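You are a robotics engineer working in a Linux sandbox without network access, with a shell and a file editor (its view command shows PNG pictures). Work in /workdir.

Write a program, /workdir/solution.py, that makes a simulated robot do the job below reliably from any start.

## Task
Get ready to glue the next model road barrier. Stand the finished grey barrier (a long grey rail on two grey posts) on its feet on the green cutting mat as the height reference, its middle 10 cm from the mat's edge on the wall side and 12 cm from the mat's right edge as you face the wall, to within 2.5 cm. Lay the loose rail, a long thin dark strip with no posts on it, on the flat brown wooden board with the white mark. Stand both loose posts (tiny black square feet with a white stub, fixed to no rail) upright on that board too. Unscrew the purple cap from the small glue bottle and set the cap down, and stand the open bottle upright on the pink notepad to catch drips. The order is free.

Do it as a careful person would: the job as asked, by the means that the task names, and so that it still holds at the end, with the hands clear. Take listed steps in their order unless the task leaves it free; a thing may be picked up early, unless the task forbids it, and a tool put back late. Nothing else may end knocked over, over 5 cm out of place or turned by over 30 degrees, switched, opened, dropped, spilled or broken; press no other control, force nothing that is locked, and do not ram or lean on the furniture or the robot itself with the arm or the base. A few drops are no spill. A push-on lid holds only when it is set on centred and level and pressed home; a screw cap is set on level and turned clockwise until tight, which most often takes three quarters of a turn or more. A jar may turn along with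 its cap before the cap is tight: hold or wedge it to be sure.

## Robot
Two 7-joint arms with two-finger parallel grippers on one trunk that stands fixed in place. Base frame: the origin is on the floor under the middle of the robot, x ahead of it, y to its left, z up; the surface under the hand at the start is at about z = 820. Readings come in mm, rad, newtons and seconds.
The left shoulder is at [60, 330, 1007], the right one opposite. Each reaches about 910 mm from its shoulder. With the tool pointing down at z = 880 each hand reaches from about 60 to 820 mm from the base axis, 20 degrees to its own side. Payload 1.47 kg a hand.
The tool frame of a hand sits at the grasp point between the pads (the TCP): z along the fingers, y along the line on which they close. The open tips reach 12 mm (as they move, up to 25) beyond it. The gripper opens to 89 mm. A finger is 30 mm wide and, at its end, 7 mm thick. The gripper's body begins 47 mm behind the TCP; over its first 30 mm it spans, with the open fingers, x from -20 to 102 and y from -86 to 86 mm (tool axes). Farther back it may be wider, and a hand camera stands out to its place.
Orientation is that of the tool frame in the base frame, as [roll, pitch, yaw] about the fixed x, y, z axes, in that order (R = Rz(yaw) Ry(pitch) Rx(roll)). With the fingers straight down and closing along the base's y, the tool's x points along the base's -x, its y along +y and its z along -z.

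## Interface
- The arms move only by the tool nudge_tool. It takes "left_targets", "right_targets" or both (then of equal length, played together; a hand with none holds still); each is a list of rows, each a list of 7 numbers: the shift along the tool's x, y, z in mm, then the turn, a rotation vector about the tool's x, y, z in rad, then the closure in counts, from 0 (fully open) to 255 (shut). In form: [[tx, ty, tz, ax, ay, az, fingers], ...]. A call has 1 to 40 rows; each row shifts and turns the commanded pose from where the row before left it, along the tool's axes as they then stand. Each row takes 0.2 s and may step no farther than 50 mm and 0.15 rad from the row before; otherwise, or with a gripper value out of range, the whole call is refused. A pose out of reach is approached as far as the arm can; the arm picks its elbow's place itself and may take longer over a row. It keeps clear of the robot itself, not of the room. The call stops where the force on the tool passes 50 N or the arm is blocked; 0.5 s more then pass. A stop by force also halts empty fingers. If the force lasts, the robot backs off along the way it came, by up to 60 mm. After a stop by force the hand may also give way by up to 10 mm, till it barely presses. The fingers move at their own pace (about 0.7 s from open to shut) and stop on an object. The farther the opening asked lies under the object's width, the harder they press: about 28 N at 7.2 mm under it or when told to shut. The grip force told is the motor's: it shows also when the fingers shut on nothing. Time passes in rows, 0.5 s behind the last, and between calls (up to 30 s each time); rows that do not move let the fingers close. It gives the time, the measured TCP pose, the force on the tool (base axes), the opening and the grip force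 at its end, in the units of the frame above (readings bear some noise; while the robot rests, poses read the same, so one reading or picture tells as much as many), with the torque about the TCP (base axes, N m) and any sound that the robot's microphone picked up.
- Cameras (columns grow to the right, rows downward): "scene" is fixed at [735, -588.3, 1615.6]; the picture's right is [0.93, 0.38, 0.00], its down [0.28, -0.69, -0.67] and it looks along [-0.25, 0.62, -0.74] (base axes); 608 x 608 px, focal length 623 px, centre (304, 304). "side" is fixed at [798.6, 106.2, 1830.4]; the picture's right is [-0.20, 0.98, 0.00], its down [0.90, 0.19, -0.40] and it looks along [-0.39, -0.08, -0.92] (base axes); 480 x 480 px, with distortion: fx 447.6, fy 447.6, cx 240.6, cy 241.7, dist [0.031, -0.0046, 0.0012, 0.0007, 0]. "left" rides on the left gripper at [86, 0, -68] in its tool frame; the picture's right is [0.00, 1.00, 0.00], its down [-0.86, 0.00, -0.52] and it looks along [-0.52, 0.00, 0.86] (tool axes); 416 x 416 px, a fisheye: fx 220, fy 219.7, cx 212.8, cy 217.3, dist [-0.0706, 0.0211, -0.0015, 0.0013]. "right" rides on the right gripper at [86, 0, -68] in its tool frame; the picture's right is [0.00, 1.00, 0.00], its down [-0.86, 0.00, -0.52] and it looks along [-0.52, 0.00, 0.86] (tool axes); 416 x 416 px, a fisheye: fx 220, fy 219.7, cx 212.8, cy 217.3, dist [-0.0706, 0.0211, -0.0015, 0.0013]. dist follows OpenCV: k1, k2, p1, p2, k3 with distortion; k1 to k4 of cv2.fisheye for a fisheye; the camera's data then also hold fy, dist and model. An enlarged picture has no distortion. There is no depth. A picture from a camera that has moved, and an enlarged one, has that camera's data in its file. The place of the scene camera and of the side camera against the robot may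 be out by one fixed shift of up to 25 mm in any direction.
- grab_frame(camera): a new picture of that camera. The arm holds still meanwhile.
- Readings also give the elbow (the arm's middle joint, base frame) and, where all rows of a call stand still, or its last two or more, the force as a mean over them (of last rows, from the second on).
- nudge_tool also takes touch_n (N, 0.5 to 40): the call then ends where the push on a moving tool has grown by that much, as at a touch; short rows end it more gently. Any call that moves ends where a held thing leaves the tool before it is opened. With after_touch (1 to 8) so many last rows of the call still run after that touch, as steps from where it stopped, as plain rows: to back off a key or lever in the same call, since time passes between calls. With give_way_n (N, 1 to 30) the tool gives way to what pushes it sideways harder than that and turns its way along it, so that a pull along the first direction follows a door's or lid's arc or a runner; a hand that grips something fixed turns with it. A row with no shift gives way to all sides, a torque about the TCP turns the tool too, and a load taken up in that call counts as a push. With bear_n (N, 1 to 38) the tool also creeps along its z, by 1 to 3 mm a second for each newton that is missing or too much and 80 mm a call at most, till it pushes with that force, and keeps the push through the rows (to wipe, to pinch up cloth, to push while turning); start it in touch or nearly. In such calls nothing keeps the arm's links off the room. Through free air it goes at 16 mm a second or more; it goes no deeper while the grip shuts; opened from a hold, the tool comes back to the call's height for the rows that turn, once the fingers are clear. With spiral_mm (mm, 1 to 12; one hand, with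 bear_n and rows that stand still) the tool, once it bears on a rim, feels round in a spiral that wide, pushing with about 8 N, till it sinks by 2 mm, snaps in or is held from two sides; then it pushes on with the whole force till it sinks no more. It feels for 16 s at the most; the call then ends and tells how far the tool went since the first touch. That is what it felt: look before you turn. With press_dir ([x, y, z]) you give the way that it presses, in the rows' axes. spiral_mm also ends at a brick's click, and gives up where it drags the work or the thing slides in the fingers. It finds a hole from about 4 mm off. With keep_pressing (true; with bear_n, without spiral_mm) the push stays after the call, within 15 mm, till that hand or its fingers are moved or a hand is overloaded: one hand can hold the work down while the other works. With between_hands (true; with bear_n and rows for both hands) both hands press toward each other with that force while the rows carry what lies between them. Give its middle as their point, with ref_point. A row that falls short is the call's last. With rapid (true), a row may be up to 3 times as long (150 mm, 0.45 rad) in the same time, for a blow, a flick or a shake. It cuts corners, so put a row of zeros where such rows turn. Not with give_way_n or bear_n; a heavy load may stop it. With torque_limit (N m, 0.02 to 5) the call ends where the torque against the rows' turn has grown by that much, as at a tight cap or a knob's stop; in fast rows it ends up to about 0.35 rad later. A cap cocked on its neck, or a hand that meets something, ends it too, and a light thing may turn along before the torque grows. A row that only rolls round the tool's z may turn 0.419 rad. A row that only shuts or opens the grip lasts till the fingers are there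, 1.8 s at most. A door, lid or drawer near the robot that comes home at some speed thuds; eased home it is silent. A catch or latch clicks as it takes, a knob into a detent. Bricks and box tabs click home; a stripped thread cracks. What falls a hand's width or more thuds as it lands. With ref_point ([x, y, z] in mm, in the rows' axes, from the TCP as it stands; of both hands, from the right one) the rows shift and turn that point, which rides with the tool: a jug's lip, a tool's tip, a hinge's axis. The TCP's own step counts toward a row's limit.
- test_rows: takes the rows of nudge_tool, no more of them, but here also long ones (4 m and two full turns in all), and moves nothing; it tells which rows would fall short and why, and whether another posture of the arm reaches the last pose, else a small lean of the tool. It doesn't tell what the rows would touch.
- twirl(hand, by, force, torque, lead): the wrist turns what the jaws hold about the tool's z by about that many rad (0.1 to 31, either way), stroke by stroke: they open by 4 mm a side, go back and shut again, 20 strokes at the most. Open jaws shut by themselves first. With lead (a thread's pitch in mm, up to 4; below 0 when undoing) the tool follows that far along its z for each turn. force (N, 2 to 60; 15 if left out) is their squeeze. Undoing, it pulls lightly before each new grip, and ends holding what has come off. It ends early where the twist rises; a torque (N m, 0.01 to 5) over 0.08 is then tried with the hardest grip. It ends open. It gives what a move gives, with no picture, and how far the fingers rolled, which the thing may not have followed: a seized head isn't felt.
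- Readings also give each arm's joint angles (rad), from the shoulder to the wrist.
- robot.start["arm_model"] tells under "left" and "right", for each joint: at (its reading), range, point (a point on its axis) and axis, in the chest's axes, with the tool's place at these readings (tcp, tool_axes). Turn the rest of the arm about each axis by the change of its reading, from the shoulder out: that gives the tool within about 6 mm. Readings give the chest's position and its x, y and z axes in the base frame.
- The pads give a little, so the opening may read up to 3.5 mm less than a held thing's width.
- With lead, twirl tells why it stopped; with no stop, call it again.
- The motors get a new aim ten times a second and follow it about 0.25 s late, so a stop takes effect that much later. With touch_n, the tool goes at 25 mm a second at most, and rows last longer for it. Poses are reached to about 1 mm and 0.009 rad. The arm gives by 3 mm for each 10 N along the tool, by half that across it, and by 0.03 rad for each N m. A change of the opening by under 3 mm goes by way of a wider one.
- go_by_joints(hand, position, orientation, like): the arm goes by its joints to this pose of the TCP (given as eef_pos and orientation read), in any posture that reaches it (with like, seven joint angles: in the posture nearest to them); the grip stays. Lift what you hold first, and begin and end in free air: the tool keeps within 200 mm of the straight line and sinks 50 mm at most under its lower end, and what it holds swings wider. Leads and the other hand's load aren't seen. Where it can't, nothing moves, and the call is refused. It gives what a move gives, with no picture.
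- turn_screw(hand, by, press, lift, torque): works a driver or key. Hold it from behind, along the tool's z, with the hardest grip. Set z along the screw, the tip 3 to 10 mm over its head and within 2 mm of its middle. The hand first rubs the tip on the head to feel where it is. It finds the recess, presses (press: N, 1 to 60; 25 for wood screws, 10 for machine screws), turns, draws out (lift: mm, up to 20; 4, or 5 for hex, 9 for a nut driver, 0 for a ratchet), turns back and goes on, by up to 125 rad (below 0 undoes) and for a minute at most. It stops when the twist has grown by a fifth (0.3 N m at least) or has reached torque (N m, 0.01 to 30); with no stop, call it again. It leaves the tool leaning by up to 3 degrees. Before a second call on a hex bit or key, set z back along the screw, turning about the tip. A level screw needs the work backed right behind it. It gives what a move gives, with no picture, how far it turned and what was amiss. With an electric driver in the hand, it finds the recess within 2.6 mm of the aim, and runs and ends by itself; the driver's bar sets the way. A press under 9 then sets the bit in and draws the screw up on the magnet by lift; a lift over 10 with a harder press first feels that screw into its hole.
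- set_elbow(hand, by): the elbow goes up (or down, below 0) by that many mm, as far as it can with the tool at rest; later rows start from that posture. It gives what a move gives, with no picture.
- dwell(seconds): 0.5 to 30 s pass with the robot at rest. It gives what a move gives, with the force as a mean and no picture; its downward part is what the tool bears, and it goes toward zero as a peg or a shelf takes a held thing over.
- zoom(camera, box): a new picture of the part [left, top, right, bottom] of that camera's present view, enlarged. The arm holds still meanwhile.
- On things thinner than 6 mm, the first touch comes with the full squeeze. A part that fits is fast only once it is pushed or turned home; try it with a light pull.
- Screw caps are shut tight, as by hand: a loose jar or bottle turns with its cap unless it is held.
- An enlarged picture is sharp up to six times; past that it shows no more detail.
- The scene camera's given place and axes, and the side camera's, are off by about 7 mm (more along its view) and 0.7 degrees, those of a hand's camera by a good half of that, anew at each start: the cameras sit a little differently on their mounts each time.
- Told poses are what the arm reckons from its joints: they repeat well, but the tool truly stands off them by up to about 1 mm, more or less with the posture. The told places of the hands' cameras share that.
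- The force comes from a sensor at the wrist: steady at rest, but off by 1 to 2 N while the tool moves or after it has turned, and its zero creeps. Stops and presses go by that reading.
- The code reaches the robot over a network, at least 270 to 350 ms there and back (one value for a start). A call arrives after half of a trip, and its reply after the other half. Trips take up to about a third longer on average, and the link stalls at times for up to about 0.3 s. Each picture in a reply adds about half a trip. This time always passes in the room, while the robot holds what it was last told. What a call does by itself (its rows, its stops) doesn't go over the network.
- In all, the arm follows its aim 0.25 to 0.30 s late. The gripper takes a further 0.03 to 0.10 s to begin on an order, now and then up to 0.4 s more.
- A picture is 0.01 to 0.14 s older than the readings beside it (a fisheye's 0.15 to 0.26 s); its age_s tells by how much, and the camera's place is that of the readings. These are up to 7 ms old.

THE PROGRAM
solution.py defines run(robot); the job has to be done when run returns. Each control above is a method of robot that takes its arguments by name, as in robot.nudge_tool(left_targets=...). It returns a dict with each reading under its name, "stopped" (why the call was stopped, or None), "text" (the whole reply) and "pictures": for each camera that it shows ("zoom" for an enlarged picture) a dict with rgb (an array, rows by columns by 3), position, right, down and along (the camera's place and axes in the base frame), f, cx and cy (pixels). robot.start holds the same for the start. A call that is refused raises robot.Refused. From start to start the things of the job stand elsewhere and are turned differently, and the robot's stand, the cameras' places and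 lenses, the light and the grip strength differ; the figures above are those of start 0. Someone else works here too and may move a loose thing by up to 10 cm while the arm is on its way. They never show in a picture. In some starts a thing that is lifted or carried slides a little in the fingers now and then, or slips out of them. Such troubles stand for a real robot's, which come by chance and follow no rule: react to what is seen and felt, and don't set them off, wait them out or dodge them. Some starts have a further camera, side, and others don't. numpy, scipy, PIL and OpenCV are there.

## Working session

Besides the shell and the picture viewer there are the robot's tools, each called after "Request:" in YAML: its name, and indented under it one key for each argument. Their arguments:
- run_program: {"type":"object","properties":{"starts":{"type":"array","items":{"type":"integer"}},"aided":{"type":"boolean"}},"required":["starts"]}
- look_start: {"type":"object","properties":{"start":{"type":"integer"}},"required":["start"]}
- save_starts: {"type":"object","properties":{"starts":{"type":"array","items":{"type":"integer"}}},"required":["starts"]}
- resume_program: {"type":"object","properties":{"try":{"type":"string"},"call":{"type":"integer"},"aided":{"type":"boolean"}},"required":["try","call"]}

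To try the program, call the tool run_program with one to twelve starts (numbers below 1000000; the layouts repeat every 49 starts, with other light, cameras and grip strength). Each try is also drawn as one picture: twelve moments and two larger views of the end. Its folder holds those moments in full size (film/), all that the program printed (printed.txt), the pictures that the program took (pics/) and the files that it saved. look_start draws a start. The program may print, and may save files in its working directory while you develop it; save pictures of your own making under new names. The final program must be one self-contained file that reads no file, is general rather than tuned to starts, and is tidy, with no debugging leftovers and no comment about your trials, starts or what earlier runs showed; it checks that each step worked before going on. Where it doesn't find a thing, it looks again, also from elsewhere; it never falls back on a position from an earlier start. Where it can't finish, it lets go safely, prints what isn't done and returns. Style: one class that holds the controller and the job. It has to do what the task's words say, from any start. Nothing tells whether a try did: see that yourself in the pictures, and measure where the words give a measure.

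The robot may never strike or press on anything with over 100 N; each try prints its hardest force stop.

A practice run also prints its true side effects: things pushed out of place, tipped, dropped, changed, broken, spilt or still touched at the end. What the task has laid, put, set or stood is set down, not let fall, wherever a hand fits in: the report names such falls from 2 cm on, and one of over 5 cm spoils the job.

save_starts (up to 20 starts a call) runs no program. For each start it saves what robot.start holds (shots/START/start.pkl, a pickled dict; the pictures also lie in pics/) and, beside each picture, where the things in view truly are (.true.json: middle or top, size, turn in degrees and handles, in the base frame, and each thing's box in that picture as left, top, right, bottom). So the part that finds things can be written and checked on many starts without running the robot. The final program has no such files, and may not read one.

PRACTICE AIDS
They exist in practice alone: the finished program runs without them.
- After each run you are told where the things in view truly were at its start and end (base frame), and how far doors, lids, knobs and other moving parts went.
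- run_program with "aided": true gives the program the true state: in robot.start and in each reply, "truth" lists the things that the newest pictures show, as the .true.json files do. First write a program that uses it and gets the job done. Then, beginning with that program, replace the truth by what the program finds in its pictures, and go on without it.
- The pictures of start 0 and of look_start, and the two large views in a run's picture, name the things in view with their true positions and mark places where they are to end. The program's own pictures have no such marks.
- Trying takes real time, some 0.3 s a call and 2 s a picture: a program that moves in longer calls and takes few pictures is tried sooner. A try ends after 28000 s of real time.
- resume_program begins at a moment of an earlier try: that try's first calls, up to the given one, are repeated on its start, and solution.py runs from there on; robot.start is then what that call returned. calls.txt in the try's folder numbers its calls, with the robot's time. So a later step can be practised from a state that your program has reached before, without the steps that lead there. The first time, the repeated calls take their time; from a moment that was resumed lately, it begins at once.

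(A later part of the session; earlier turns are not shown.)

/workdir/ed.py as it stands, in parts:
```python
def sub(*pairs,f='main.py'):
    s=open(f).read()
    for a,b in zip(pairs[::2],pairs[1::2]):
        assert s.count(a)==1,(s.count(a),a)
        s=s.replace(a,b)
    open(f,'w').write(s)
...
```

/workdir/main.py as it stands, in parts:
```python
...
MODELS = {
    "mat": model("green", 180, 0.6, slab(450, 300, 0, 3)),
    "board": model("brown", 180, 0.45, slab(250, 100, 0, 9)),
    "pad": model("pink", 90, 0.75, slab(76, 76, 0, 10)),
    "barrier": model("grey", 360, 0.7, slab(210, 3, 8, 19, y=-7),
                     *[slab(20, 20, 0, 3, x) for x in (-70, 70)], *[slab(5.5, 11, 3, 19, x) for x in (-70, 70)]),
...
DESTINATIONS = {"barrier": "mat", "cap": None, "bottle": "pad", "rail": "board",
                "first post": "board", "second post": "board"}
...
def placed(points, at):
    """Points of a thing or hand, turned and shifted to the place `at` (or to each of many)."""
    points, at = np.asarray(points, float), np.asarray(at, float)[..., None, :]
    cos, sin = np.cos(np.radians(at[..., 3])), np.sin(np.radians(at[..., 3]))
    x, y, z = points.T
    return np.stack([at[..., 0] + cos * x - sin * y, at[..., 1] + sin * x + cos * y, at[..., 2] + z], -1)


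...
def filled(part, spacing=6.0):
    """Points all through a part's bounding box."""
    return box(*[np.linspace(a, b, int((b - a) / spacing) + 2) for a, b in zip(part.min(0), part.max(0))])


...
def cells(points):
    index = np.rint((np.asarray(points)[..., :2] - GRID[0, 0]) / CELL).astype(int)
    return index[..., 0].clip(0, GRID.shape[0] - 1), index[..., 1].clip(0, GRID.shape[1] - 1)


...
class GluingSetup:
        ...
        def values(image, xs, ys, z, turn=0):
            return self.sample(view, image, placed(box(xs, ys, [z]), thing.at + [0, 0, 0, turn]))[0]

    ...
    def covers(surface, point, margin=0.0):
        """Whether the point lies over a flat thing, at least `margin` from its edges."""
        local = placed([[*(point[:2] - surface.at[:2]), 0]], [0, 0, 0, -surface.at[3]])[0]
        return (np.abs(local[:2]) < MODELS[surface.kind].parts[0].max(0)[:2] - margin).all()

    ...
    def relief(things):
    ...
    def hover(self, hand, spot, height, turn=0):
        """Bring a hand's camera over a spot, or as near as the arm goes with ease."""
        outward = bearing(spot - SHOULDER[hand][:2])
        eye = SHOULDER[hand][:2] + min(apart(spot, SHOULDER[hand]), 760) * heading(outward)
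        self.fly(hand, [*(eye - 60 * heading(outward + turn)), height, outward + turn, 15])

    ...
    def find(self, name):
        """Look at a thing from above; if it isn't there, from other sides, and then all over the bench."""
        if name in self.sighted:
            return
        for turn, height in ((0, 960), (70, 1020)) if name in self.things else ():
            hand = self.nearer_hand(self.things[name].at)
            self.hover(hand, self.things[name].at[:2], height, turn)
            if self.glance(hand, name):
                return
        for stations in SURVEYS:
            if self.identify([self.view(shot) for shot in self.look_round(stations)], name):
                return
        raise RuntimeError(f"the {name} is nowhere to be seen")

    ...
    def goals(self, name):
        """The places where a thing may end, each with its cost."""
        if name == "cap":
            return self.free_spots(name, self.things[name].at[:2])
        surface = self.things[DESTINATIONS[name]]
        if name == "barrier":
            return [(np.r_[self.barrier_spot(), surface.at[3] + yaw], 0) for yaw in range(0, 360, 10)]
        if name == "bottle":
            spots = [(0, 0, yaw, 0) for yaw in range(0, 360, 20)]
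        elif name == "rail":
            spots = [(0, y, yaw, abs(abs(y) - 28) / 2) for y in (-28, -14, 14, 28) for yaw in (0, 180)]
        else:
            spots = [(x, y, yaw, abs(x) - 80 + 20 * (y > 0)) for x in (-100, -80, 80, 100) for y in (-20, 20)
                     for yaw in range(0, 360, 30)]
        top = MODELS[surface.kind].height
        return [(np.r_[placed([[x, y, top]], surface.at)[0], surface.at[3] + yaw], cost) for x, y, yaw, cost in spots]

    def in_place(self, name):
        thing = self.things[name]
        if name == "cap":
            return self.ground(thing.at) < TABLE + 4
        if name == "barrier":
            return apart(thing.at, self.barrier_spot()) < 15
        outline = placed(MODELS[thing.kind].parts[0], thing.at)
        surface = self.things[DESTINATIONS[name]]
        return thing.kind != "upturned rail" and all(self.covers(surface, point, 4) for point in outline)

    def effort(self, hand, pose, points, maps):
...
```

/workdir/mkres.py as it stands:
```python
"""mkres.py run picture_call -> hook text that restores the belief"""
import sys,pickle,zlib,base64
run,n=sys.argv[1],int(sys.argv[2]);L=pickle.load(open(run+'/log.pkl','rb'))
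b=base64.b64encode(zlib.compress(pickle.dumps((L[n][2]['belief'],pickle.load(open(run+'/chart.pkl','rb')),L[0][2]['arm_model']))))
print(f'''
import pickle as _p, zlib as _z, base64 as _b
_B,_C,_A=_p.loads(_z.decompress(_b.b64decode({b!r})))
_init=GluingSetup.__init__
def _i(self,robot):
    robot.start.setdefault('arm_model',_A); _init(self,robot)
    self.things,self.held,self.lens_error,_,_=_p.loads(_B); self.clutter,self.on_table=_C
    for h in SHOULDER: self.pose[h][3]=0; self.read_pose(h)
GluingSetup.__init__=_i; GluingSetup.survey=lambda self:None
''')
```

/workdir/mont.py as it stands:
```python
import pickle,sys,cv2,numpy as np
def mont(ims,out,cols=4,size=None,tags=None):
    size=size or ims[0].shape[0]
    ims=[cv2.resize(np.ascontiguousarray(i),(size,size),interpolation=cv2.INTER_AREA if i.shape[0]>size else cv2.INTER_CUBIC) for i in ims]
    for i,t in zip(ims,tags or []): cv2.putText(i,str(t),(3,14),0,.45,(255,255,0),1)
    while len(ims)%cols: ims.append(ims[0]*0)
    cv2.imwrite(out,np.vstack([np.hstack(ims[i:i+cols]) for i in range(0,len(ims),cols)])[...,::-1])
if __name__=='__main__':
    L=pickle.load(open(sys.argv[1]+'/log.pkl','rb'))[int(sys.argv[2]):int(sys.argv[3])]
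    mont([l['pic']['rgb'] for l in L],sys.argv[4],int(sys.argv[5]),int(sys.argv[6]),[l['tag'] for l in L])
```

```bash
cd /workdir && cat ed.py off.py h.py w.py; grep -n -i "rail\|Trouble" runs/028_start100/trace.txt | cut -c1-200 | head -60
```

```text
def sub(*pairs,f='main.py'):
    s=open(f).read()
    for a,b in zip(pairs[::2],pairs[1::2]):
        assert s.count(a)==1,(s.count(a),a)
        s=s.replace(a,b)
    open(f,'w').write(s)
def method(name,new,f='main.py'):
    """replace a whole method (with decorator) by new text"""
    import re
    s=open(f).read()
    m=re.search(r'(    @\w+\n)?    def '+name+r'\(.*?\n(?=\n    (def |@|# ---)|\n\ndef |\Z)',s,re.S);assert m,name
    open(f,'w').write(s[:m.start()]+(new.strip('\n')+'\n' if new.strip() else '')+s[m.end()+(0 if new.strip() else 1):])
"""offline helpers: load a run's log as shots"""
import pickle,sys,time,glob,numpy as np,cv2
from types import SimpleNamespace
import main as M
from mont import mont
np.set_printoptions(precision=1,suppress=True,linewidth=200)
NAME={'mat':'cutting mat','board':'diorama base board','pad':'sticky notes','barrier':'grey model barrier','rail':'barrier rail','post':'barrier post','bottle':'super glue bottle','open bottle':'super glue bottle','cap':'super glue cap'}
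NAME.update({'fallen '+k:v for k,v in NAME.items()});NAME['upturned barrier']=NAME['barrier']
def load(run):
    L=pickle.load(open(run+'/log.pkl','rb'));j=M.GluingSetup(SimpleNamespace(start=L[0][2],Refused=KeyError));shots=[]
    for h in('left','right'):
        s=j.snapshot(h,L[0][2]['pictures'][h]);s.truth=L[0][2].get('truth',[]);s.n=0;shots.append(s)
    for i,(n,k,o) in enumerate(L):
        if 'left_eef_pos' in o: j.state=o
        if n=='grab_frame' and k['camera'] in('left','right'):
            s=j.snapshot(k['camera'],o['pictures'][k['camera']]);s.truth=o.get('truth',[]);s.n=i;shots.append(s)
    return j,shots,L
def err(t,truth):
    c=[x for x in truth if x['name']==NAME[t.kind]]
    if not c: return np.array([999.,999])
    return min((t.at[:2]-x['centre'][:2] for x in c),key=np.linalg.norm)
def draw(j,v,things,chan=None):
    im=(np.clip(v.rgb*190,0,255) if chan is None else np.repeat(v.channels[chan][...,None],3,2)).astype('u1');im[~v.seen]=im[~v.seen]//2+np.uint8([0,0,60])
    for t in things:
        for p in M.MODELS[t.kind].parts:
            cv2.polylines(im,[cv2.convexHull((j.pixels(v,M.placed(p,t.at))*16).astype('i4'))],True,(255,0,0),1,cv2.LINE_AA,4)
    return im
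def at_call(run,n,L=None):
    """controller with the belief it had at picture call n, and the view"""
    L=L or pickle.load(open(run+'/log.pkl','rb'));j=M.GluingSetup(SimpleNamespace(start=L[0][2],Refused=KeyError))
    j.state=[o for _,_,o in L[:n+1] if 'left_eef_pos' in o][-1];_,k,o=L[n];h=k['camera']
    j.things,j.held,j.lens_error,j.kinds,j.pose=pickle.loads(o['belief']);j.clutter,j.on_table=pickle.load(open(run+'/chart.pkl','rb'))
    j.robot.grab_frame=lambda camera:o;j.truth=o.get('truth',[]);j.hand=h;j.where,j.wanted=o['where']
    return j,j.view(j.snapshot(h))
"""history of true moves in a run"""
import pickle,sys,glob,numpy as np
for run in sorted(sum((glob.glob(a) for a in sys.argv[1:]),[])):
  L=pickle.load(open(run+'/log.pkl','rb'));last={};print(run)
  for i,(n,k,o) in enumerate(L):
    if n not in('grab_frame','start'): continue
    for t in o.get('truth',[]):
        key=t['name'];P=last.setdefault(key,[])
        if not any(np.abs(np.subtract(t['centre'],c)).max()<2 for _,c in P):
            if P and i>14: print(' ',P[-1][0],'->',i,key,[int(x) for x in t['centre']],t.get('yaw'),'tilt',t.get('tilt'))
        P.append((i,t['centre']))
"""per grasp: width, slide (touch-down height against the expected), seconds lifted"""
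import sys,glob,re
EXP={'barr':3,'capL':-57,'bott':10,'rail':-17,'post':9}
for run in sorted(sum((glob.glob(a) for a in sys.argv[1:]),[])):
    out=[];cur={}
    for l in open(run+'/trace.txt'):
        m=re.match(r'\d+ (\d+) (.*?) ?(\S+<\S+) ([lr]) .*?\[(.*?)\] .* w (\S+) (\S+)',l)
        if not m: continue
        t,name,fn,h,p,w,f=m.groups();z=float(p.split(',')[2]);c=cur.get(h)
        if fn=='grip<close_on' and float(f)>5: cur[h]=dict(n=name.split()[-1][:4]+h.upper(),w=w,z=z,t=int(t));out.append(cur[h])
        elif fn.startswith('carry') and c: c['w2']=w
        elif fn=='feel_down<set_down' and c: c['dz']=z-c['z']-EXP.get(c['n'][:4],0);c['dt']=int(t)-c['t']
    if out: print(run[5:],*[f"{c['n']}{c['w']}"+(f">{c['w2']}" if abs(float(c.get('w2',c['w']))-float(c['w']))>.7 else '')+(f"({c['dz']:+.0f})" if abs(c.get('dz',0))>1.5 else '') for c in out if c['n']!='capR'],sum(c.get('dt',0) for c in out if c['n']!='capR'),'s')
94:94 231 rail rise<park r 2  [401.1, -269.9, 999.7, 10.1, 15.3] F [0.3, -0.4, -0.3] w 88.8 0.2  
95:95 233 rail park<fly r 4  [399.0, -400.2, 1031.1, -0.3, 10.2] F [-0.3, -0.3, -0.2] w 88.8 0.0  
96:96 rail go_by_joints right park<fly
97:97 240 rail fly<hover l 12  [439.5, 84.4, 959.0, -32.8, 15.1] F [-0.2, -0.2, -0.2] w 88.4 0.0  
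98:98 rail set_elbow left fly<hover
99:99 rail grab_frame left glance<find
100:100 246 rail fly<hover l 9  [317.7, 290.6, 957.7, -8.8, 15.4] F [-0.3, -0.2, -0.4] w 88.4 0.0  
101:101 rail set_elbow left fly<hover
102:102 rail grab_frame left glance<find
103:103 250 rail fly<hover l 4  [369.5, 290.5, 957.6, -7.5, 15.2] F [-0.4, -0.1, 0.0] w 88.4 0.1  
104:104 rail grab_frame left gauge_rail<put_in_place
105:105 252 rail fly<hover l 5  [269.7, 292.1, 956.7, -10.1, 15.1] F [-0.6, 0.2, -0.5] w 88.4 0.1  
106:106 rail grab_frame left gauge_rail<put_in_place
107:107 256 rail fly<take_hold l 13  [378.1, 347.6, 901.8, -89.4, 15.2] F [-1.7, -0.7, 0.1] w 88.4 0.1  
108:108 rail set_elbow left fly<take_hold
109:109 rail grab_frame left glance<take_hold
110:110 260 rail close_on<take_hold l 1  [377.6, 346.2, 902.0, -89.8, 14.9] F [-1.8, -0.7, -0.2] w 88.4 0.1  
111:111 262 rail grip<close_on l 2  [377.7, 345.8, 902.0, -89.8, 15.0] F [-1.7, -0.7, -0.1] w 22.4 0.1  
112:112 264 rail close_on<take_hold l 7 T [377.6, 345.7, 869.1, -89.8, 15.0] F [-0.1, 0.1, 0.2] w 22.4 0.1  
113:113 267 rail feel_down<close_on l 10 T [377.7, 345.9, 858.0, -89.8, 15.0] F [0.1, 0.1, 0.0] w 22.4 0.1  
114:114 268 rail grip<close_on l 2  [377.8, 346.0, 858.2, -89.8, 15.0] F [0.1, -0.1, 0.2] w 10.4 21.8  
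115:115 270 rail carry<deliver l 3  [377.9, 346.1, 878.9, -89.8, 14.9] F [0.1, -0.1, -0.1] w 10.4 22.3  
116:116 274 rail carry<deliver l 18  [460.3, 116.3, 860.1, -89.3, 14.9] F [0.0, -0.1, 0.1] w 10.4 22.2  
117:117 rail grab_frame left glance<put_in_place
118:118 280 rail feel_down<set_down l 37 T [460.1, 117.2, 843.7, -89.4, 14.9] F [-0.2, 0.1, 0.3] w 10.4 21.8 stopped in row 20 (left hand): touch 
119:119 281 rail feel_down<set_down l 20 T [460.2, 117.2, 843.7, -89.4, 14.9] F [-0.2, 0.1, 0.3] w 10.4 22.1 stopped in row 4 (left hand): touch 
120:120 283 rail grip<set_down l 2  [460.3, 117.2, 843.8, -89.4, 14.9] F [0.0, 0.1, 0.3] w 21.6 0.0  
121:121 284 rail set_down<put_in_place l 3  [460.3, 117.7, 878.7, -89.3, 15.0] F [0.0, -0.2, -0.2] w 21.6 0.0  
122:122 288 rail fly<hover l 10  [410.1, 85.5, 959.5, -34.7, 15.1] F [1.0, 0.5, -0.5] w 88.8 0.0  
123:123 rail grab_frame left glance<find
174:174 382 rail rise<park r 2  [399.0, -269.1, 999.8, 9.5, 15.1] F [0.0, -0.4, -0.2] w 88.8 0.0  
175:175 384 rail park<fly r 4  [398.1, -399.3, 1030.2, -0.1, 10.1] F [0.3, -0.1, 0.1] w 88.8 0.0  
176:176 387 rail fly<hover l 12  [471.0, 56.0, 960.3, -34.0, 15.2] F [0.9, 0.3, -0.2] w 88.8 0.1  
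177:177 rail grab_frame left gauge_rail<put_in_place
178:178 390 rail fly<hover l 5  [375.7, 60.8, 959.4, -40.8, 15.3] F [0.6, -0.2, -0.5] w 88.8 0.1  
179:179 rail grab_frame left gauge_rail<put_in_place
180:180 394 rail fly<take_hold l 9  [469.4, 23.7, 888.5, -89.1, 15.4] F [-0.5, -0.5, 0.0] w 88.8 0.0  
181:181 rail grab_frame left glance<take_hold
182:182 396 rail close_on<take_hold l 1  [468.8, 23.2, 888.8, -89.1, 14.7] F [-0.7, -0.5, 0.2] w 88.8 0.0  
183:183 398 rail grip<close_on l 2  [468.6, 23.9, 888.8, -89.1, 14.7] F [-0.6, -0.7, 0.1] w 21.6 0.1  
184:184 400 rail close_on<take_hold l 7 T [468.4, 23.6, 853.4, -89.1, 14.7] F [0.1, 0.2, -0.1] w 21.6 0.0  
185:185 403 rail feel_down<close_on l 14 T [468.7, 23.9, 843.7, -89.1, 14.7] F [-0.2, 0.2, 0.6] w 21.6 0.3 stopped in row 13 (left hand): touch 
186:186 405 rail feel_down<close_on l 5 T [469.0, 23.9, 843.7, -89.1, 14.7] F [-0.3, 0.1, 0.4] w 21.6 0.2 stopped in row 4 (left hand): touch 
187:187 406 rail close_on<take_hold l 1  [469.1, 23.8, 843.7, -89.0, 14.8] F [0.3, -1.0, 3.2] w 21.6 0.1  
188:188 407 rail grip<close_on l 2  [470.2, 24.0, 843.6, -89.0, 15.0] F [1.3, 0.2, 3.1] w 10.0 21.9  
189:189 409 rail carry<deliver l 3  [468.9, 24.4, 861.6, -89.1, 15.0] F [0.0, -0.1, -0.1] w 10.0 21.8  
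190:190 410 rail carry<deliver l 3  [460.5, 51.1, 861.9, -89.6, 15.0] F [0.0, 0.3, -0.2] w 10.0 21.9  
191:191 rail grab_frame left glance<put_in_place
192:192 416 rail feel_down<set_down l 35 T [460.3, 51.4, 843.7, -89.6, 15.0] F [0.0, 0.0, 0.5] w 10.0 22.3 stopped in row 20 (left hand): touch 
193:193 417 rail feel_down<set_down l 18 T [460.4, 51.4, 843.7, -89.6, 15.0] F [0.2, 0.0, -0.1] w 10.0 21.6 stopped in row 3 (left hand): touch 
194:194 419 rail grip<set_down l 2  [460.4, 51.4, 843.9, -89.6, 15.0] F [0.1, 0.0, 0.3] w 22.8 0.0  
195:195 420 rail set_down<put_in_place l 3  [461.2, 52.1, 879.2, -89.6, 15.1] F [0.6, -0.1, 0.0] w 22.8 0.1  
196:196 423 rail fly<hover l 10  [411.8, 86.1, 960.0, -34.6, 15.4] F [1.5, 0.3, -0.5] w 88.4 0.1  
197:197 rail grab_frame left glance<find
```

```bash
cd /workdir && python3 h.py runs/028_start100 runs/028_start99; sed -n 124,175p runs/028_start100/trace.txt | cut -c1-160; cat v.py; cat v2.py
```

```text
runs/028_start100
  22 -> 31 grey model barrier [762, -105, 854] -120.0 tilt 0
  31 -> 37 grey model barrier [762, -105, 832] -120.0 tilt 0
  42 -> 76 super glue cap [387, -110, 836] -165.0 tilt 0
  78 -> 86 super glue bottle [460, -261, 894] -97.0 tilt 0
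  86 -> 93 super glue bottle [460, -260, 872] -97.0 tilt 0
  109 -> 117 barrier rail [462, 50, 853] -89.0 tilt 0
  117 -> 123 barrier rail [462, 51, 831] -89.0 tilt 0
  139 -> 139 barrier post [510, -29, 858] -151.0 tilt 0
  139 -> 145 barrier rail [471, 22, 831] -89.0 tilt 0
  145 -> 145 barrier post [510, -29, 838] -150.0 tilt 0
  151 -> 161 barrier post [497, 140, 850] -119.0 tilt 0
  161 -> 167 barrier post [497, 139, 838] -119.0 tilt 0
  169 -> 169 blue model barrier [915, 140, 829] -90.0 tilt 0
  181 -> 191 barrier rail [461, 49, 849] -90.0 tilt 0
  191 -> 191 barrier post [507, -29, 838] -151.0 tilt 0
runs/028_start99
  21 -> 31 grey model barrier [865, -105, 851] -150.0 tilt 0
  31 -> 37 grey model barrier [865, -105, 832] -150.0 tilt 0
  42 -> 81 super glue cap [513, -111, 836] -133.0 tilt 0
  85 -> 94 super glue bottle [597, -437, 894] -93.0 tilt 0
  94 -> 100 super glue bottle [598, -437, 872] -93.0 tilt 0
  115 -> 123 barrier rail [544, 65, 856] -102.0 tilt 1
  123 -> 129 barrier rail [545, 65, 831] -102.0 tilt 0
  140 -> 140 barrier post [607, 132, 856] -102.0 tilt 2
  146 -> 146 barrier post [607, 132, 838] -103.0 tilt 0
  150 -> 163 barrier post [546, -9, 840] -45.0 tilt 9
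124 290 first post rise<park l 2  [410.5, 85.8, 999.8, -34.8, 15.2] F [1.2, 0.6, -0.4] w 88.8 0.1  
125 293 first post park<fly l 9  [399.1, 400.4, 1029.5, 0.2, 10.2] F [1.3, 0.3, -0.1] w 88.8 0.0  
126 296 first post fly<hover r 12  [273.3, -96.5, 960.2, 47.6, 15.2] F [0.2, 0.0, -0.3] w 88.8 0.1  
127 first post grab_frame right glance<find
128 300 first post fly<take_hold r 5  [314.8, -51.2, 881.2, 53.9, 0.1] F [0.2, 0.6, -0.1] w 88.8 0.1  
129 first post grab_frame right glance<take_hold
130 301 first post close_on<take_hold r 1  [315.1, -52.0, 881.3, 56.7, 0.2] F [-0.1, 0.4, -0.3] w 88.8 0.1  
131 303 first post grip<close_on r 2  [315.1, -52.0, 881.3, 56.7, 0.2] F [0.1, 0.5, -0.4] w 25.6 0.1  
132 306 first post close_on<take_hold r 9 T [314.9, -52.1, 836.7, 56.7, 0.2] F [0.0, 0.4, 0.0] w 25.6 0.0  
133 307 first post grip<close_on r 2  [314.9, -52.2, 836.8, 56.7, 0.2] F [-0.1, 0.4, 0.1] w 11.2 21.8  
134 308 first post carry<deliver r 2  [314.7, -52.3, 845.4, 56.7, 0.2] F [-0.2, 0.0, 0.2] w 11.2 22.0  
135 310 first post carry<deliver r 6  [385.0, -43.6, 860.0, 51.6, 0.0] F [0.1, 0.2, 0.1] w 11.2 21.9  
136 312 first post carry<deliver r 1  [400.6, -42.0, 865.9, 49.0, 0.1] F [-0.3, -0.1, 0.2] w 11.2 21.6  
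137 313 first post carry<deliver r 1  [415.8, -40.4, 868.6, 46.4, 0.2] F [-0.3, 0.2, 0.5] w 11.2 21.4  
138 315 first post carry<deliver r 6  [509.6, -29.0, 866.0, 30.6, -0.1] F [-0.4, -0.5, 0.1] w 11.2 22.0  
139 first post grab_frame right glance<put_in_place
140 320 first post feel_down<set_down r 35 T [509.3, -29.0, 845.9, 30.6, -0.1] F [0.0, 0.1, 0.2] w 11.2 22.0 stopped in row 22 (right hand): touch 
141 322 first post feel_down<set_down r 16 T [509.8, -28.7, 845.8, 30.6, -0.1] F [-0.1, -0.1, 0.4] w 11.2 21.7 stopped in row 4 (right hand): touch 
142 324 first post grip<set_down r 2  [509.8, -28.6, 845.8, 30.6, -0.1] F [-0.1, 0.1, -0.1] w 26.4 0.2  
143 325 first post set_down<put_in_place r 4  [509.5, -28.9, 882.0, 30.7, -0.1] F [-0.2, 0.0, -0.4] w 26.4 0.1  
144 328 first post fly<hover r 5  [458.7, -62.1, 959.7, 33.7, 15.0] F [0.0, -0.2, -0.3] w 88.8 0.0  
145 first post grab_frame right glance<find
146 331 second post rise<park r 2  [458.8, -61.9, 999.7, 33.7, 14.9] F [0.2, -0.6, -0.4] w 88.8 0.0  
147 334 second post park<fly r 10  [397.9, -399.0, 1030.2, -0.2, 10.2] F [-0.3, -0.3, 0.1] w 88.8 0.1  
148 336 second post fly<hover l 11  [269.9, 123.6, 958.2, -44.7, 15.0] F [1.4, 0.6, -0.2] w 88.8 0.0  
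149 second post grab_frame left glance<find
150 340 second post fly<take_hold l 8  [312.7, 83.6, 879.8, -7.3, 0.2] F [0.8, 0.5, -0.2] w 88.8 0.1  
151 second post grab_frame left glance<take_hold
152 342 second post close_on<take_hold l 1  [312.6, 83.8, 879.9, -6.3, 0.2] F [0.9, 0.4, -0.2] w 88.8 0.1  
153 343 second post grip<close_on l 2  [312.9, 83.9, 879.9, -6.3, 0.0] F [0.9, 0.5, -0.2] w 25.6 0.1  
154 346 second post close_on<take_hold l 9 T [313.0, 84.8, 836.4, -6.3, -0.1] F [0.1, -0.1, -0.1] w 25.6 0.1  
155 348 second post grip<close_on l 2  [313.6, 84.0, 836.5, -6.3, -0.1] F [0.1, 0.0, 0.1] w 6.0 20.8  
156 349 second post carry<deliver l 2  [313.2, 84.1, 845.0, -6.3, 0.0] F [-0.1, -0.1, 0.1] w 6.0 21.4  
157 351 second post carry<deliver l 7  [395.3, 104.4, 859.8, -12.4, -0.1] F [0.2, 0.0, 0.0] w 5.6 20.9  
158 352 second post carry<deliver l 1  [409.3, 108.2, 865.7, -14.8, -0.1] F [0.2, -0.1, -0.2] w 5.6 21.0  
159 354 second post carry<deliver l 1  [423.7, 111.6, 868.7, -16.6, 0.0] F [0.1, -0.1, 0.1] w 5.6 21.2  
160 356 second post carry<deliver l 6  [509.3, 132.5, 865.9, -29.2, -0.1] F [-0.1, 0.0, 0.1] w 5.6 21.0  
161 second post grab_frame left glance<put_in_place
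162 360 second post feel_down<set_down l 35 T [508.4, 131.8, 854.4, -29.2, -0.1] F [0.2, 0.1, 0.4] w 5.6 20.5 stopped in row 13 (left hand): touch 
163 361 second post feel_down<set_down l 24 T [508.5, 131.7, 854.4, -29.2, -0.1] F [0.0, -0.1, 0.4] w 5.6 21.1 stopped in row 3 (left hand): touch 
164 363 second post grip<set_down l 2  [508.5, 131.7, 854.4, -29.2, -0.1] F [-0.1, -0.1, 0.1] w 26.0 0.1  
165 364 second post set_down<put_in_place l 4  [508.2, 132.4, 890.2, -29.2, -0.0] F [0.1, -0.2, -0.2] w 26.0 0.1  
166 367 second post fly<hover l 5  [453.0, 156.8, 959.2, -23.9, 15.3] F [0.8, 0.1, 0.0] w 88.8 0.0  
167 second post grab_frame left glance<find
168 371 barrier fly<hover l 9  [659.6, 27.2, 960.0, -27.0, 15.3] F [0.7, -0.1, -0.5] w 88.8 0.0  
169 barrier grab_frame left glance<find
170 373 cap rise<park l 2  [659.2, 27.2, 999.8, -27.0, 15.2] F [0.1, 0.0, -0.3] w 88.8 0.1  
171 378 cap park<fly l 13  [401.4, 400.3, 1027.8, -0.3, 10.2] F [0.5, 0.1, -0.3] w 88.8 0.0  
172 380 cap fly<hover r 7  [398.8, -269.5, 959.2, 9.5, 15.1] F [0.0, -0.7, 0.0] w 88.8 0.0  
173 cap grab_frame right glance<find
174 382 rail rise<park r 2  [399.0, -269.1, 999.8, 9.5, 15.1] F [0.0, -0.4, -0.2] w 88.8 0.0  
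175 384 rail park<fly r 4  [398.1, -399.3, 1030.2, -0.1, 10.1] F [0.3, -0.1, 0.1] w 88.8 0.0  
"""v.py run call[:name] ... : show view, channel and fit"""
from off import *
ims=[];tags=[]
for a in sys.argv[1:]:
    if not a[0].isdigit(): run=a;L=pickle.load(open(run+'/log.pkl','rb'));continue
    n,*name=a.split(':');j,v=at_call(run,int(n),L);name=name[0] if name else j.wanted;t=j.things[name];f=j.fit([v],t.kind,t.at)
    print(n,name,t.at,'->',f.at,round(f.score,2),round(f.share,2),j.genuine(v,f),'err',err(f,j.truth))
    u,w=j.pixels(v,f.at[:3]).astype(int);R=int(min(370,M.MODELS[t.kind].radius*260/(v.eye[2]-830)+35));u,w=np.clip([u,w],R,740-R);c=np.s_[w-R:w+R,u-R:u+R]
    ims+=[draw(j,v,[])[c],draw(j,v,[f],M.MODELS[t.kind].colour)[c]];tags+=[n,name]
mont(ims,"my/a.png",4 if len(ims)<9 else 6,380 if len(ims)<9 else 290,tags)
"""v2.py run call:name ... : fit at the true place"""
from off import *
ims=[];tags=[]
for a in sys.argv[1:]:
    if not a[0].isdigit(): run=a;L=pickle.load(open(run+'/log.pkl','rb'));continue
    n,name=a.split(':');n=next(i for i in range(int(n),len(L)) if L[i][0]=="grab_frame");j,v=at_call(run,n,L);t=j.things[name]
    T=min([x for x in j.truth if x['name']==NAME[t.kind]],key=lambda x:M.apart(x['centre'],t.at))
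    f=max([j.fit([v],t.kind,[*T['centre'][:2],j.ground(np.array(T['centre'])),T['yaw']+d]) for d in(0,180)],key=lambda f:f.score)
    print(n,name,t.at,'true',T['centre'],T['yaw'],'->',f.at,round(f.score,2),round(f.share,2),j.genuine(v,f),j.vacant(name,f.at),'follow',j.follow(v,name,.6))
    u,w=j.pixels(v,f.at[:3]).astype(int);R=int(min(370,M.MODELS[t.kind].radius*260/(v.eye[2]-830)+35));u,w=np.clip([u,w],R,740-R);c=np.s_[w-R:w+R,u-R:u+R]
    ims+=[draw(j,v,[])[c],draw(j,v,[f],M.MODELS[t.kind].colour)[c]];tags+=[n,name]
mont(ims,"my/a.png",4 if len(ims)<9 else 6,380 if len(ims)<9 else 290,tags)
```

```bash
cd /workdir && python3 - <<'E'
from ed import *
sub('''        outline = placed(MODELS[thing.kind].parts[0], thing.at)
        surface = self.things[DESTINATIONS[name]]
        return thing.kind != "upturned rail" and all(self.covers(surface, point, 4) for point in outline)
''','''        foot, surface = MODELS[thing.kind].parts[0], self.things[DESTINATIONS[name]]
        if thing.kind == "post":
            others = self.relief(other for other in self.things.values() if other is not thing)
            if np.ptp(others[cells(placed(filled(foot, 2), thing.at))]) > 0:
                return False
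        return thing.kind != "upturned rail" and all(self.covers(surface, point, 4) for point in placed(foot, thing.at))
''',
'''            spots = [(x, y, yaw, abs(x) - 80 + 20 * (y > 0)) for x in (-100, -80, 80, 100) for y in (-20, 20)
                     for yaw in range(0, 360, 30)]
''','''            spots = [(x, y, yaw, abs(x) + 2 * abs(y) + 20 * (y > 0) - 120)
                     for x, y, yaw in product((-100, -80, 80, 100), (-30, -20, 20, 30), range(0, 360, 30))]
''',
'''            self.hover(hand, self.things[name].at[:2], height, turn)
''','''            self.hover(hand, self.things[name].at[:2], height, turn if hand == "right" else -turn)
''')
E
awk 'length>120' main.py; sed -n 158,166p runs/028_start99/calls.txt | cut -c1-150
(cat main.py; python3 mkres.py runs/028_start99 163; cat dev.py) > solution.py
```

```text
158 351.4 s nudge_tool
159 352.4 s nudge_tool
160 354.1 s nudge_tool
161 357.6 s nudge_tool
162 361.4 s nudge_tool
163 361.7 s grab_frame
164 364.2 s nudge_tool
165 364.6 s grab_frame
166 368.2 s nudge_tool
```

Request:
resume_program:
  try: "028_start99"
  call: 161
  aided: true

```text
start 99: the program ran to its end; ended at 430 s after 33 calls; force stops 0; side effects: none; picture: runs/029_start99/film.png
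truly, at the start (base frame, mm): grey model barrier middle [431.0, -81.0, 829.0], turned -90.0 degrees; cutting mat middle [815.0, 0.0, 821.0], turned -90.0 degrees; barrier rail middle [480.0, 280.0, 852.0], turned -90.0 degrees; diorama base board middle [570.0, 59.0, 824.0], turned 78.0 degrees; super glue bottle middle [580.0, -160.0, 862.0], turned -90.0 degrees; sticky notes middle [596.0, -437.0, 825.0], turned -94.0 degrees; barrier post middle [426.0, 56.0, 829.0], turned -65.0 degrees; barrier post middle [470.0, 0.0, 829.0], turned -90.0 degrees; super glue cap middle [580.0, -160.0, 892.0], turned -90.0 degrees; sanding block middle [480.0, 280.0, 835.0], turned 0.0 degrees
truly, at the end (base frame, mm): grey model barrier middle [865.0, -105.0, 832.0], turned -150.0 degrees; cutting mat middle [815.0, 0.0, 821.0], turned -90.0 degrees; barrier rail middle [544.0, 65.0, 831.0], turned -102.0 degrees; diorama base board middle [570.0, 59.0, 824.0], turned 78.0 degrees; super glue bottle middle [598.0, -437.0, 872.0], turned -93.0 degrees; sticky notes middle [596.0, -437.0, 825.0], turned -94.0 degrees; barrier post middle [575.0, -24.0, 838.0], turned -42.0 degrees; barrier post middle [607.0, 132.0, 838.0], turned -103.0 degrees; sanding block middle [480.0, 280.0, 835.0], turned 0.0 degrees; rusty model barrier middle [700.0, 460.0, 829.0], turned -90.0 degrees; super glue cap middle [513.0, -111.0, 836.0], turned -133.0 degrees; primer spray button middle [730.0, -585.0, 972.0], slid to -0.0 (shut 0.0, open 3.0); pigment dish middle [700.0, -290.0, 826.0], turned -90.0 degrees; scouring sponge middle [730.0, -480.0, 836.0]; primer can middle [730.0, -585.0, 891.0], turned -90.0 degrees
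truly, parts that move: primer spray button slides from 0 (shut) to 3 (open) mm: -0 at the start, -0 to -0 on the way, -0 at the end
Everything is in its place.
```

```bash
cd /workdir && cut -c1-170 runs/029_start99/trace.txt; cp main.py my/main_v10.py
```

```text
1 362 barrier fly<hover r 15  [702.9, -52.4, 960.1, 23.4, 15.1] F [0.9, 0.0, 0.3] w 88.5 0.1  
2 barrier grab_frame right glance<find
3 369 cap fly<hover r 14  [539.7, -425.6, 960.0, -11.1, 15.2] F [0.9, 0.0, 0.3] w 88.5 0.0  
4 cap grab_frame right glance<find
5 374 cap fly<hover r 11  [460.9, -136.9, 959.3, 25.5, 15.1] F [1.0, 0.0, 0.3] w 88.5 0.0  
6 cap grab_frame right glance<find
7 376 rail rise<park r 2  [460.1, -137.0, 999.1, 25.5, 15.2] F [1.0, -0.2, 0.4] w 88.5 0.0  
8 379 rail park<fly r 8  [399.5, -400.3, 1029.8, -0.0, 10.0] F [0.4, 0.1, 0.1] w 88.5 0.1  
9 383 rail fly<hover l 12  [520.0, 87.9, 959.2, -27.9, 14.9] F [-0.3, 0.4, 0.0] w 88.8 0.1  
10 rail grab_frame left glance<find
11 385 second post rise<park l 2  [519.8, 87.3, 999.2, -27.9, 15.0] F [0.2, -0.3, -0.3] w 88.8 0.1  
12 389 second post park<fly l 10  [401.0, 399.8, 1030.0, -0.1, 10.0] F [0.3, 0.0, 0.0] w 88.8 0.0  
13 393 second post fly<take_hold r 15  [547.3, -6.9, 889.3, 43.0, -0.1] F [-0.3, -0.3, 0.4] w 88.5 0.1  
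14 second post grab_frame right glance<take_hold
15 395 second post close_on<take_hold r 1  [543.8, -7.3, 889.4, 42.5, -0.1] F [-0.2, -0.2, 0.4] w 88.5 0.1  
16 397 second post grip<close_on r 2  [544.0, -7.3, 889.4, 42.5, -0.1] F [-0.1, -0.3, 0.3] w 26.5 0.1  
17 400 second post close_on<take_hold r 9 T [543.8, -7.7, 845.3, 42.5, -0.1] F [-0.1, 0.0, 0.2] w 26.5 0.1  
18 401 second post grip<close_on r 2  [544.3, -7.3, 846.6, 42.5, 0.0] F [0.3, 0.5, 2.7] w 5.5 27.6  
19 403 second post carry<deliver r 3  [543.2, -7.2, 868.1, 42.5, -0.1] F [-0.2, -0.1, 0.1] w 5.5 27.2  
20 404 second post carry<deliver r 4  [575.7, -23.1, 865.1, 48.0, 0.1] F [-0.1, 0.2, 0.0] w 5.5 27.3  
21 second post grab_frame right glance<put_in_place
22 410 second post feel_down<set_down r 35 T [575.5, -23.5, 845.7, 47.9, 0.1] F [-0.1, 0.2, 0.2] w 5.5 27.2 stopped in row 22 (right hand): touch 
23 412 second post feel_down<set_down r 16 T [575.7, -23.4, 845.7, 47.9, 0.2] F [0.0, 0.0, 0.6] w 5.5 26.9 stopped in row 4 (right hand): touch 
24 413 second post grip<set_down r 2  [575.7, -23.5, 845.6, 47.9, 0.1] F [0.0, -0.1, -0.1] w 26.0 0.1  
25 415 second post set_down<put_in_place r 4  [575.4, -23.7, 882.4, 47.9, 0.2] F [0.2, -0.2, -0.1] w 26.0 0.1  
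26 418 second post fly<hover r 6  [523.0, -54.4, 959.6, 30.6, 14.8] F [1.3, 0.1, 0.0] w 88.8 0.0  
27 second post grab_frame right glance<find
28 421 barrier fly<hover r 7  [702.0, -51.9, 960.0, 23.4, 14.7] F [1.2, 0.5, 0.1] w 88.8 0.0  
29 barrier grab_frame right glance<find
30 426 cap fly<hover r 14  [539.1, -425.3, 959.9, -11.0, 14.9] F [1.0, 0.5, -0.2] w 88.8 0.1  
31 cap grab_frame right glance<find
32 428  rise<park r 2  [540.1, -424.6, 1000.1, -11.4, 14.8] F [1.0, 0.3, -0.2] w 88.8 0.1  
33 429  park r 5  [399.0, -400.5, 1029.6, -0.2, 9.9] F [0.6, 0.4, -0.6] w 88.8 0.1  
## Everything is in its place.
```

View /workdir/runs/029_start99/film.png

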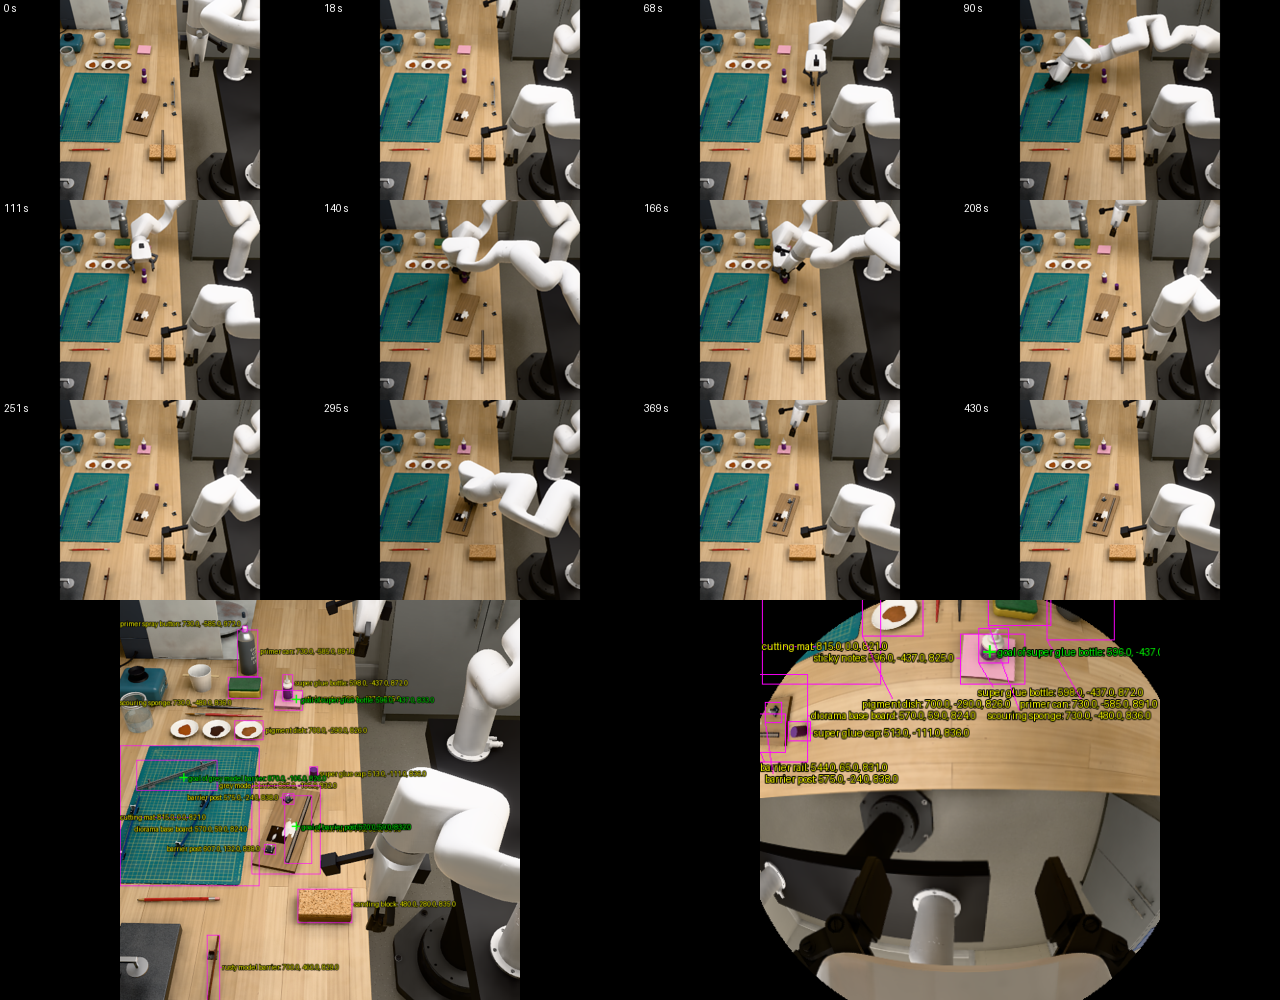

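```bash
cd /workdir && cp main.py solution.py && python3 -c "import ast,sys;ast.parse(open('solution.py').read())" && grep -n "open(\|pickle\|truth" solution.py
```

```text
(no output)
```

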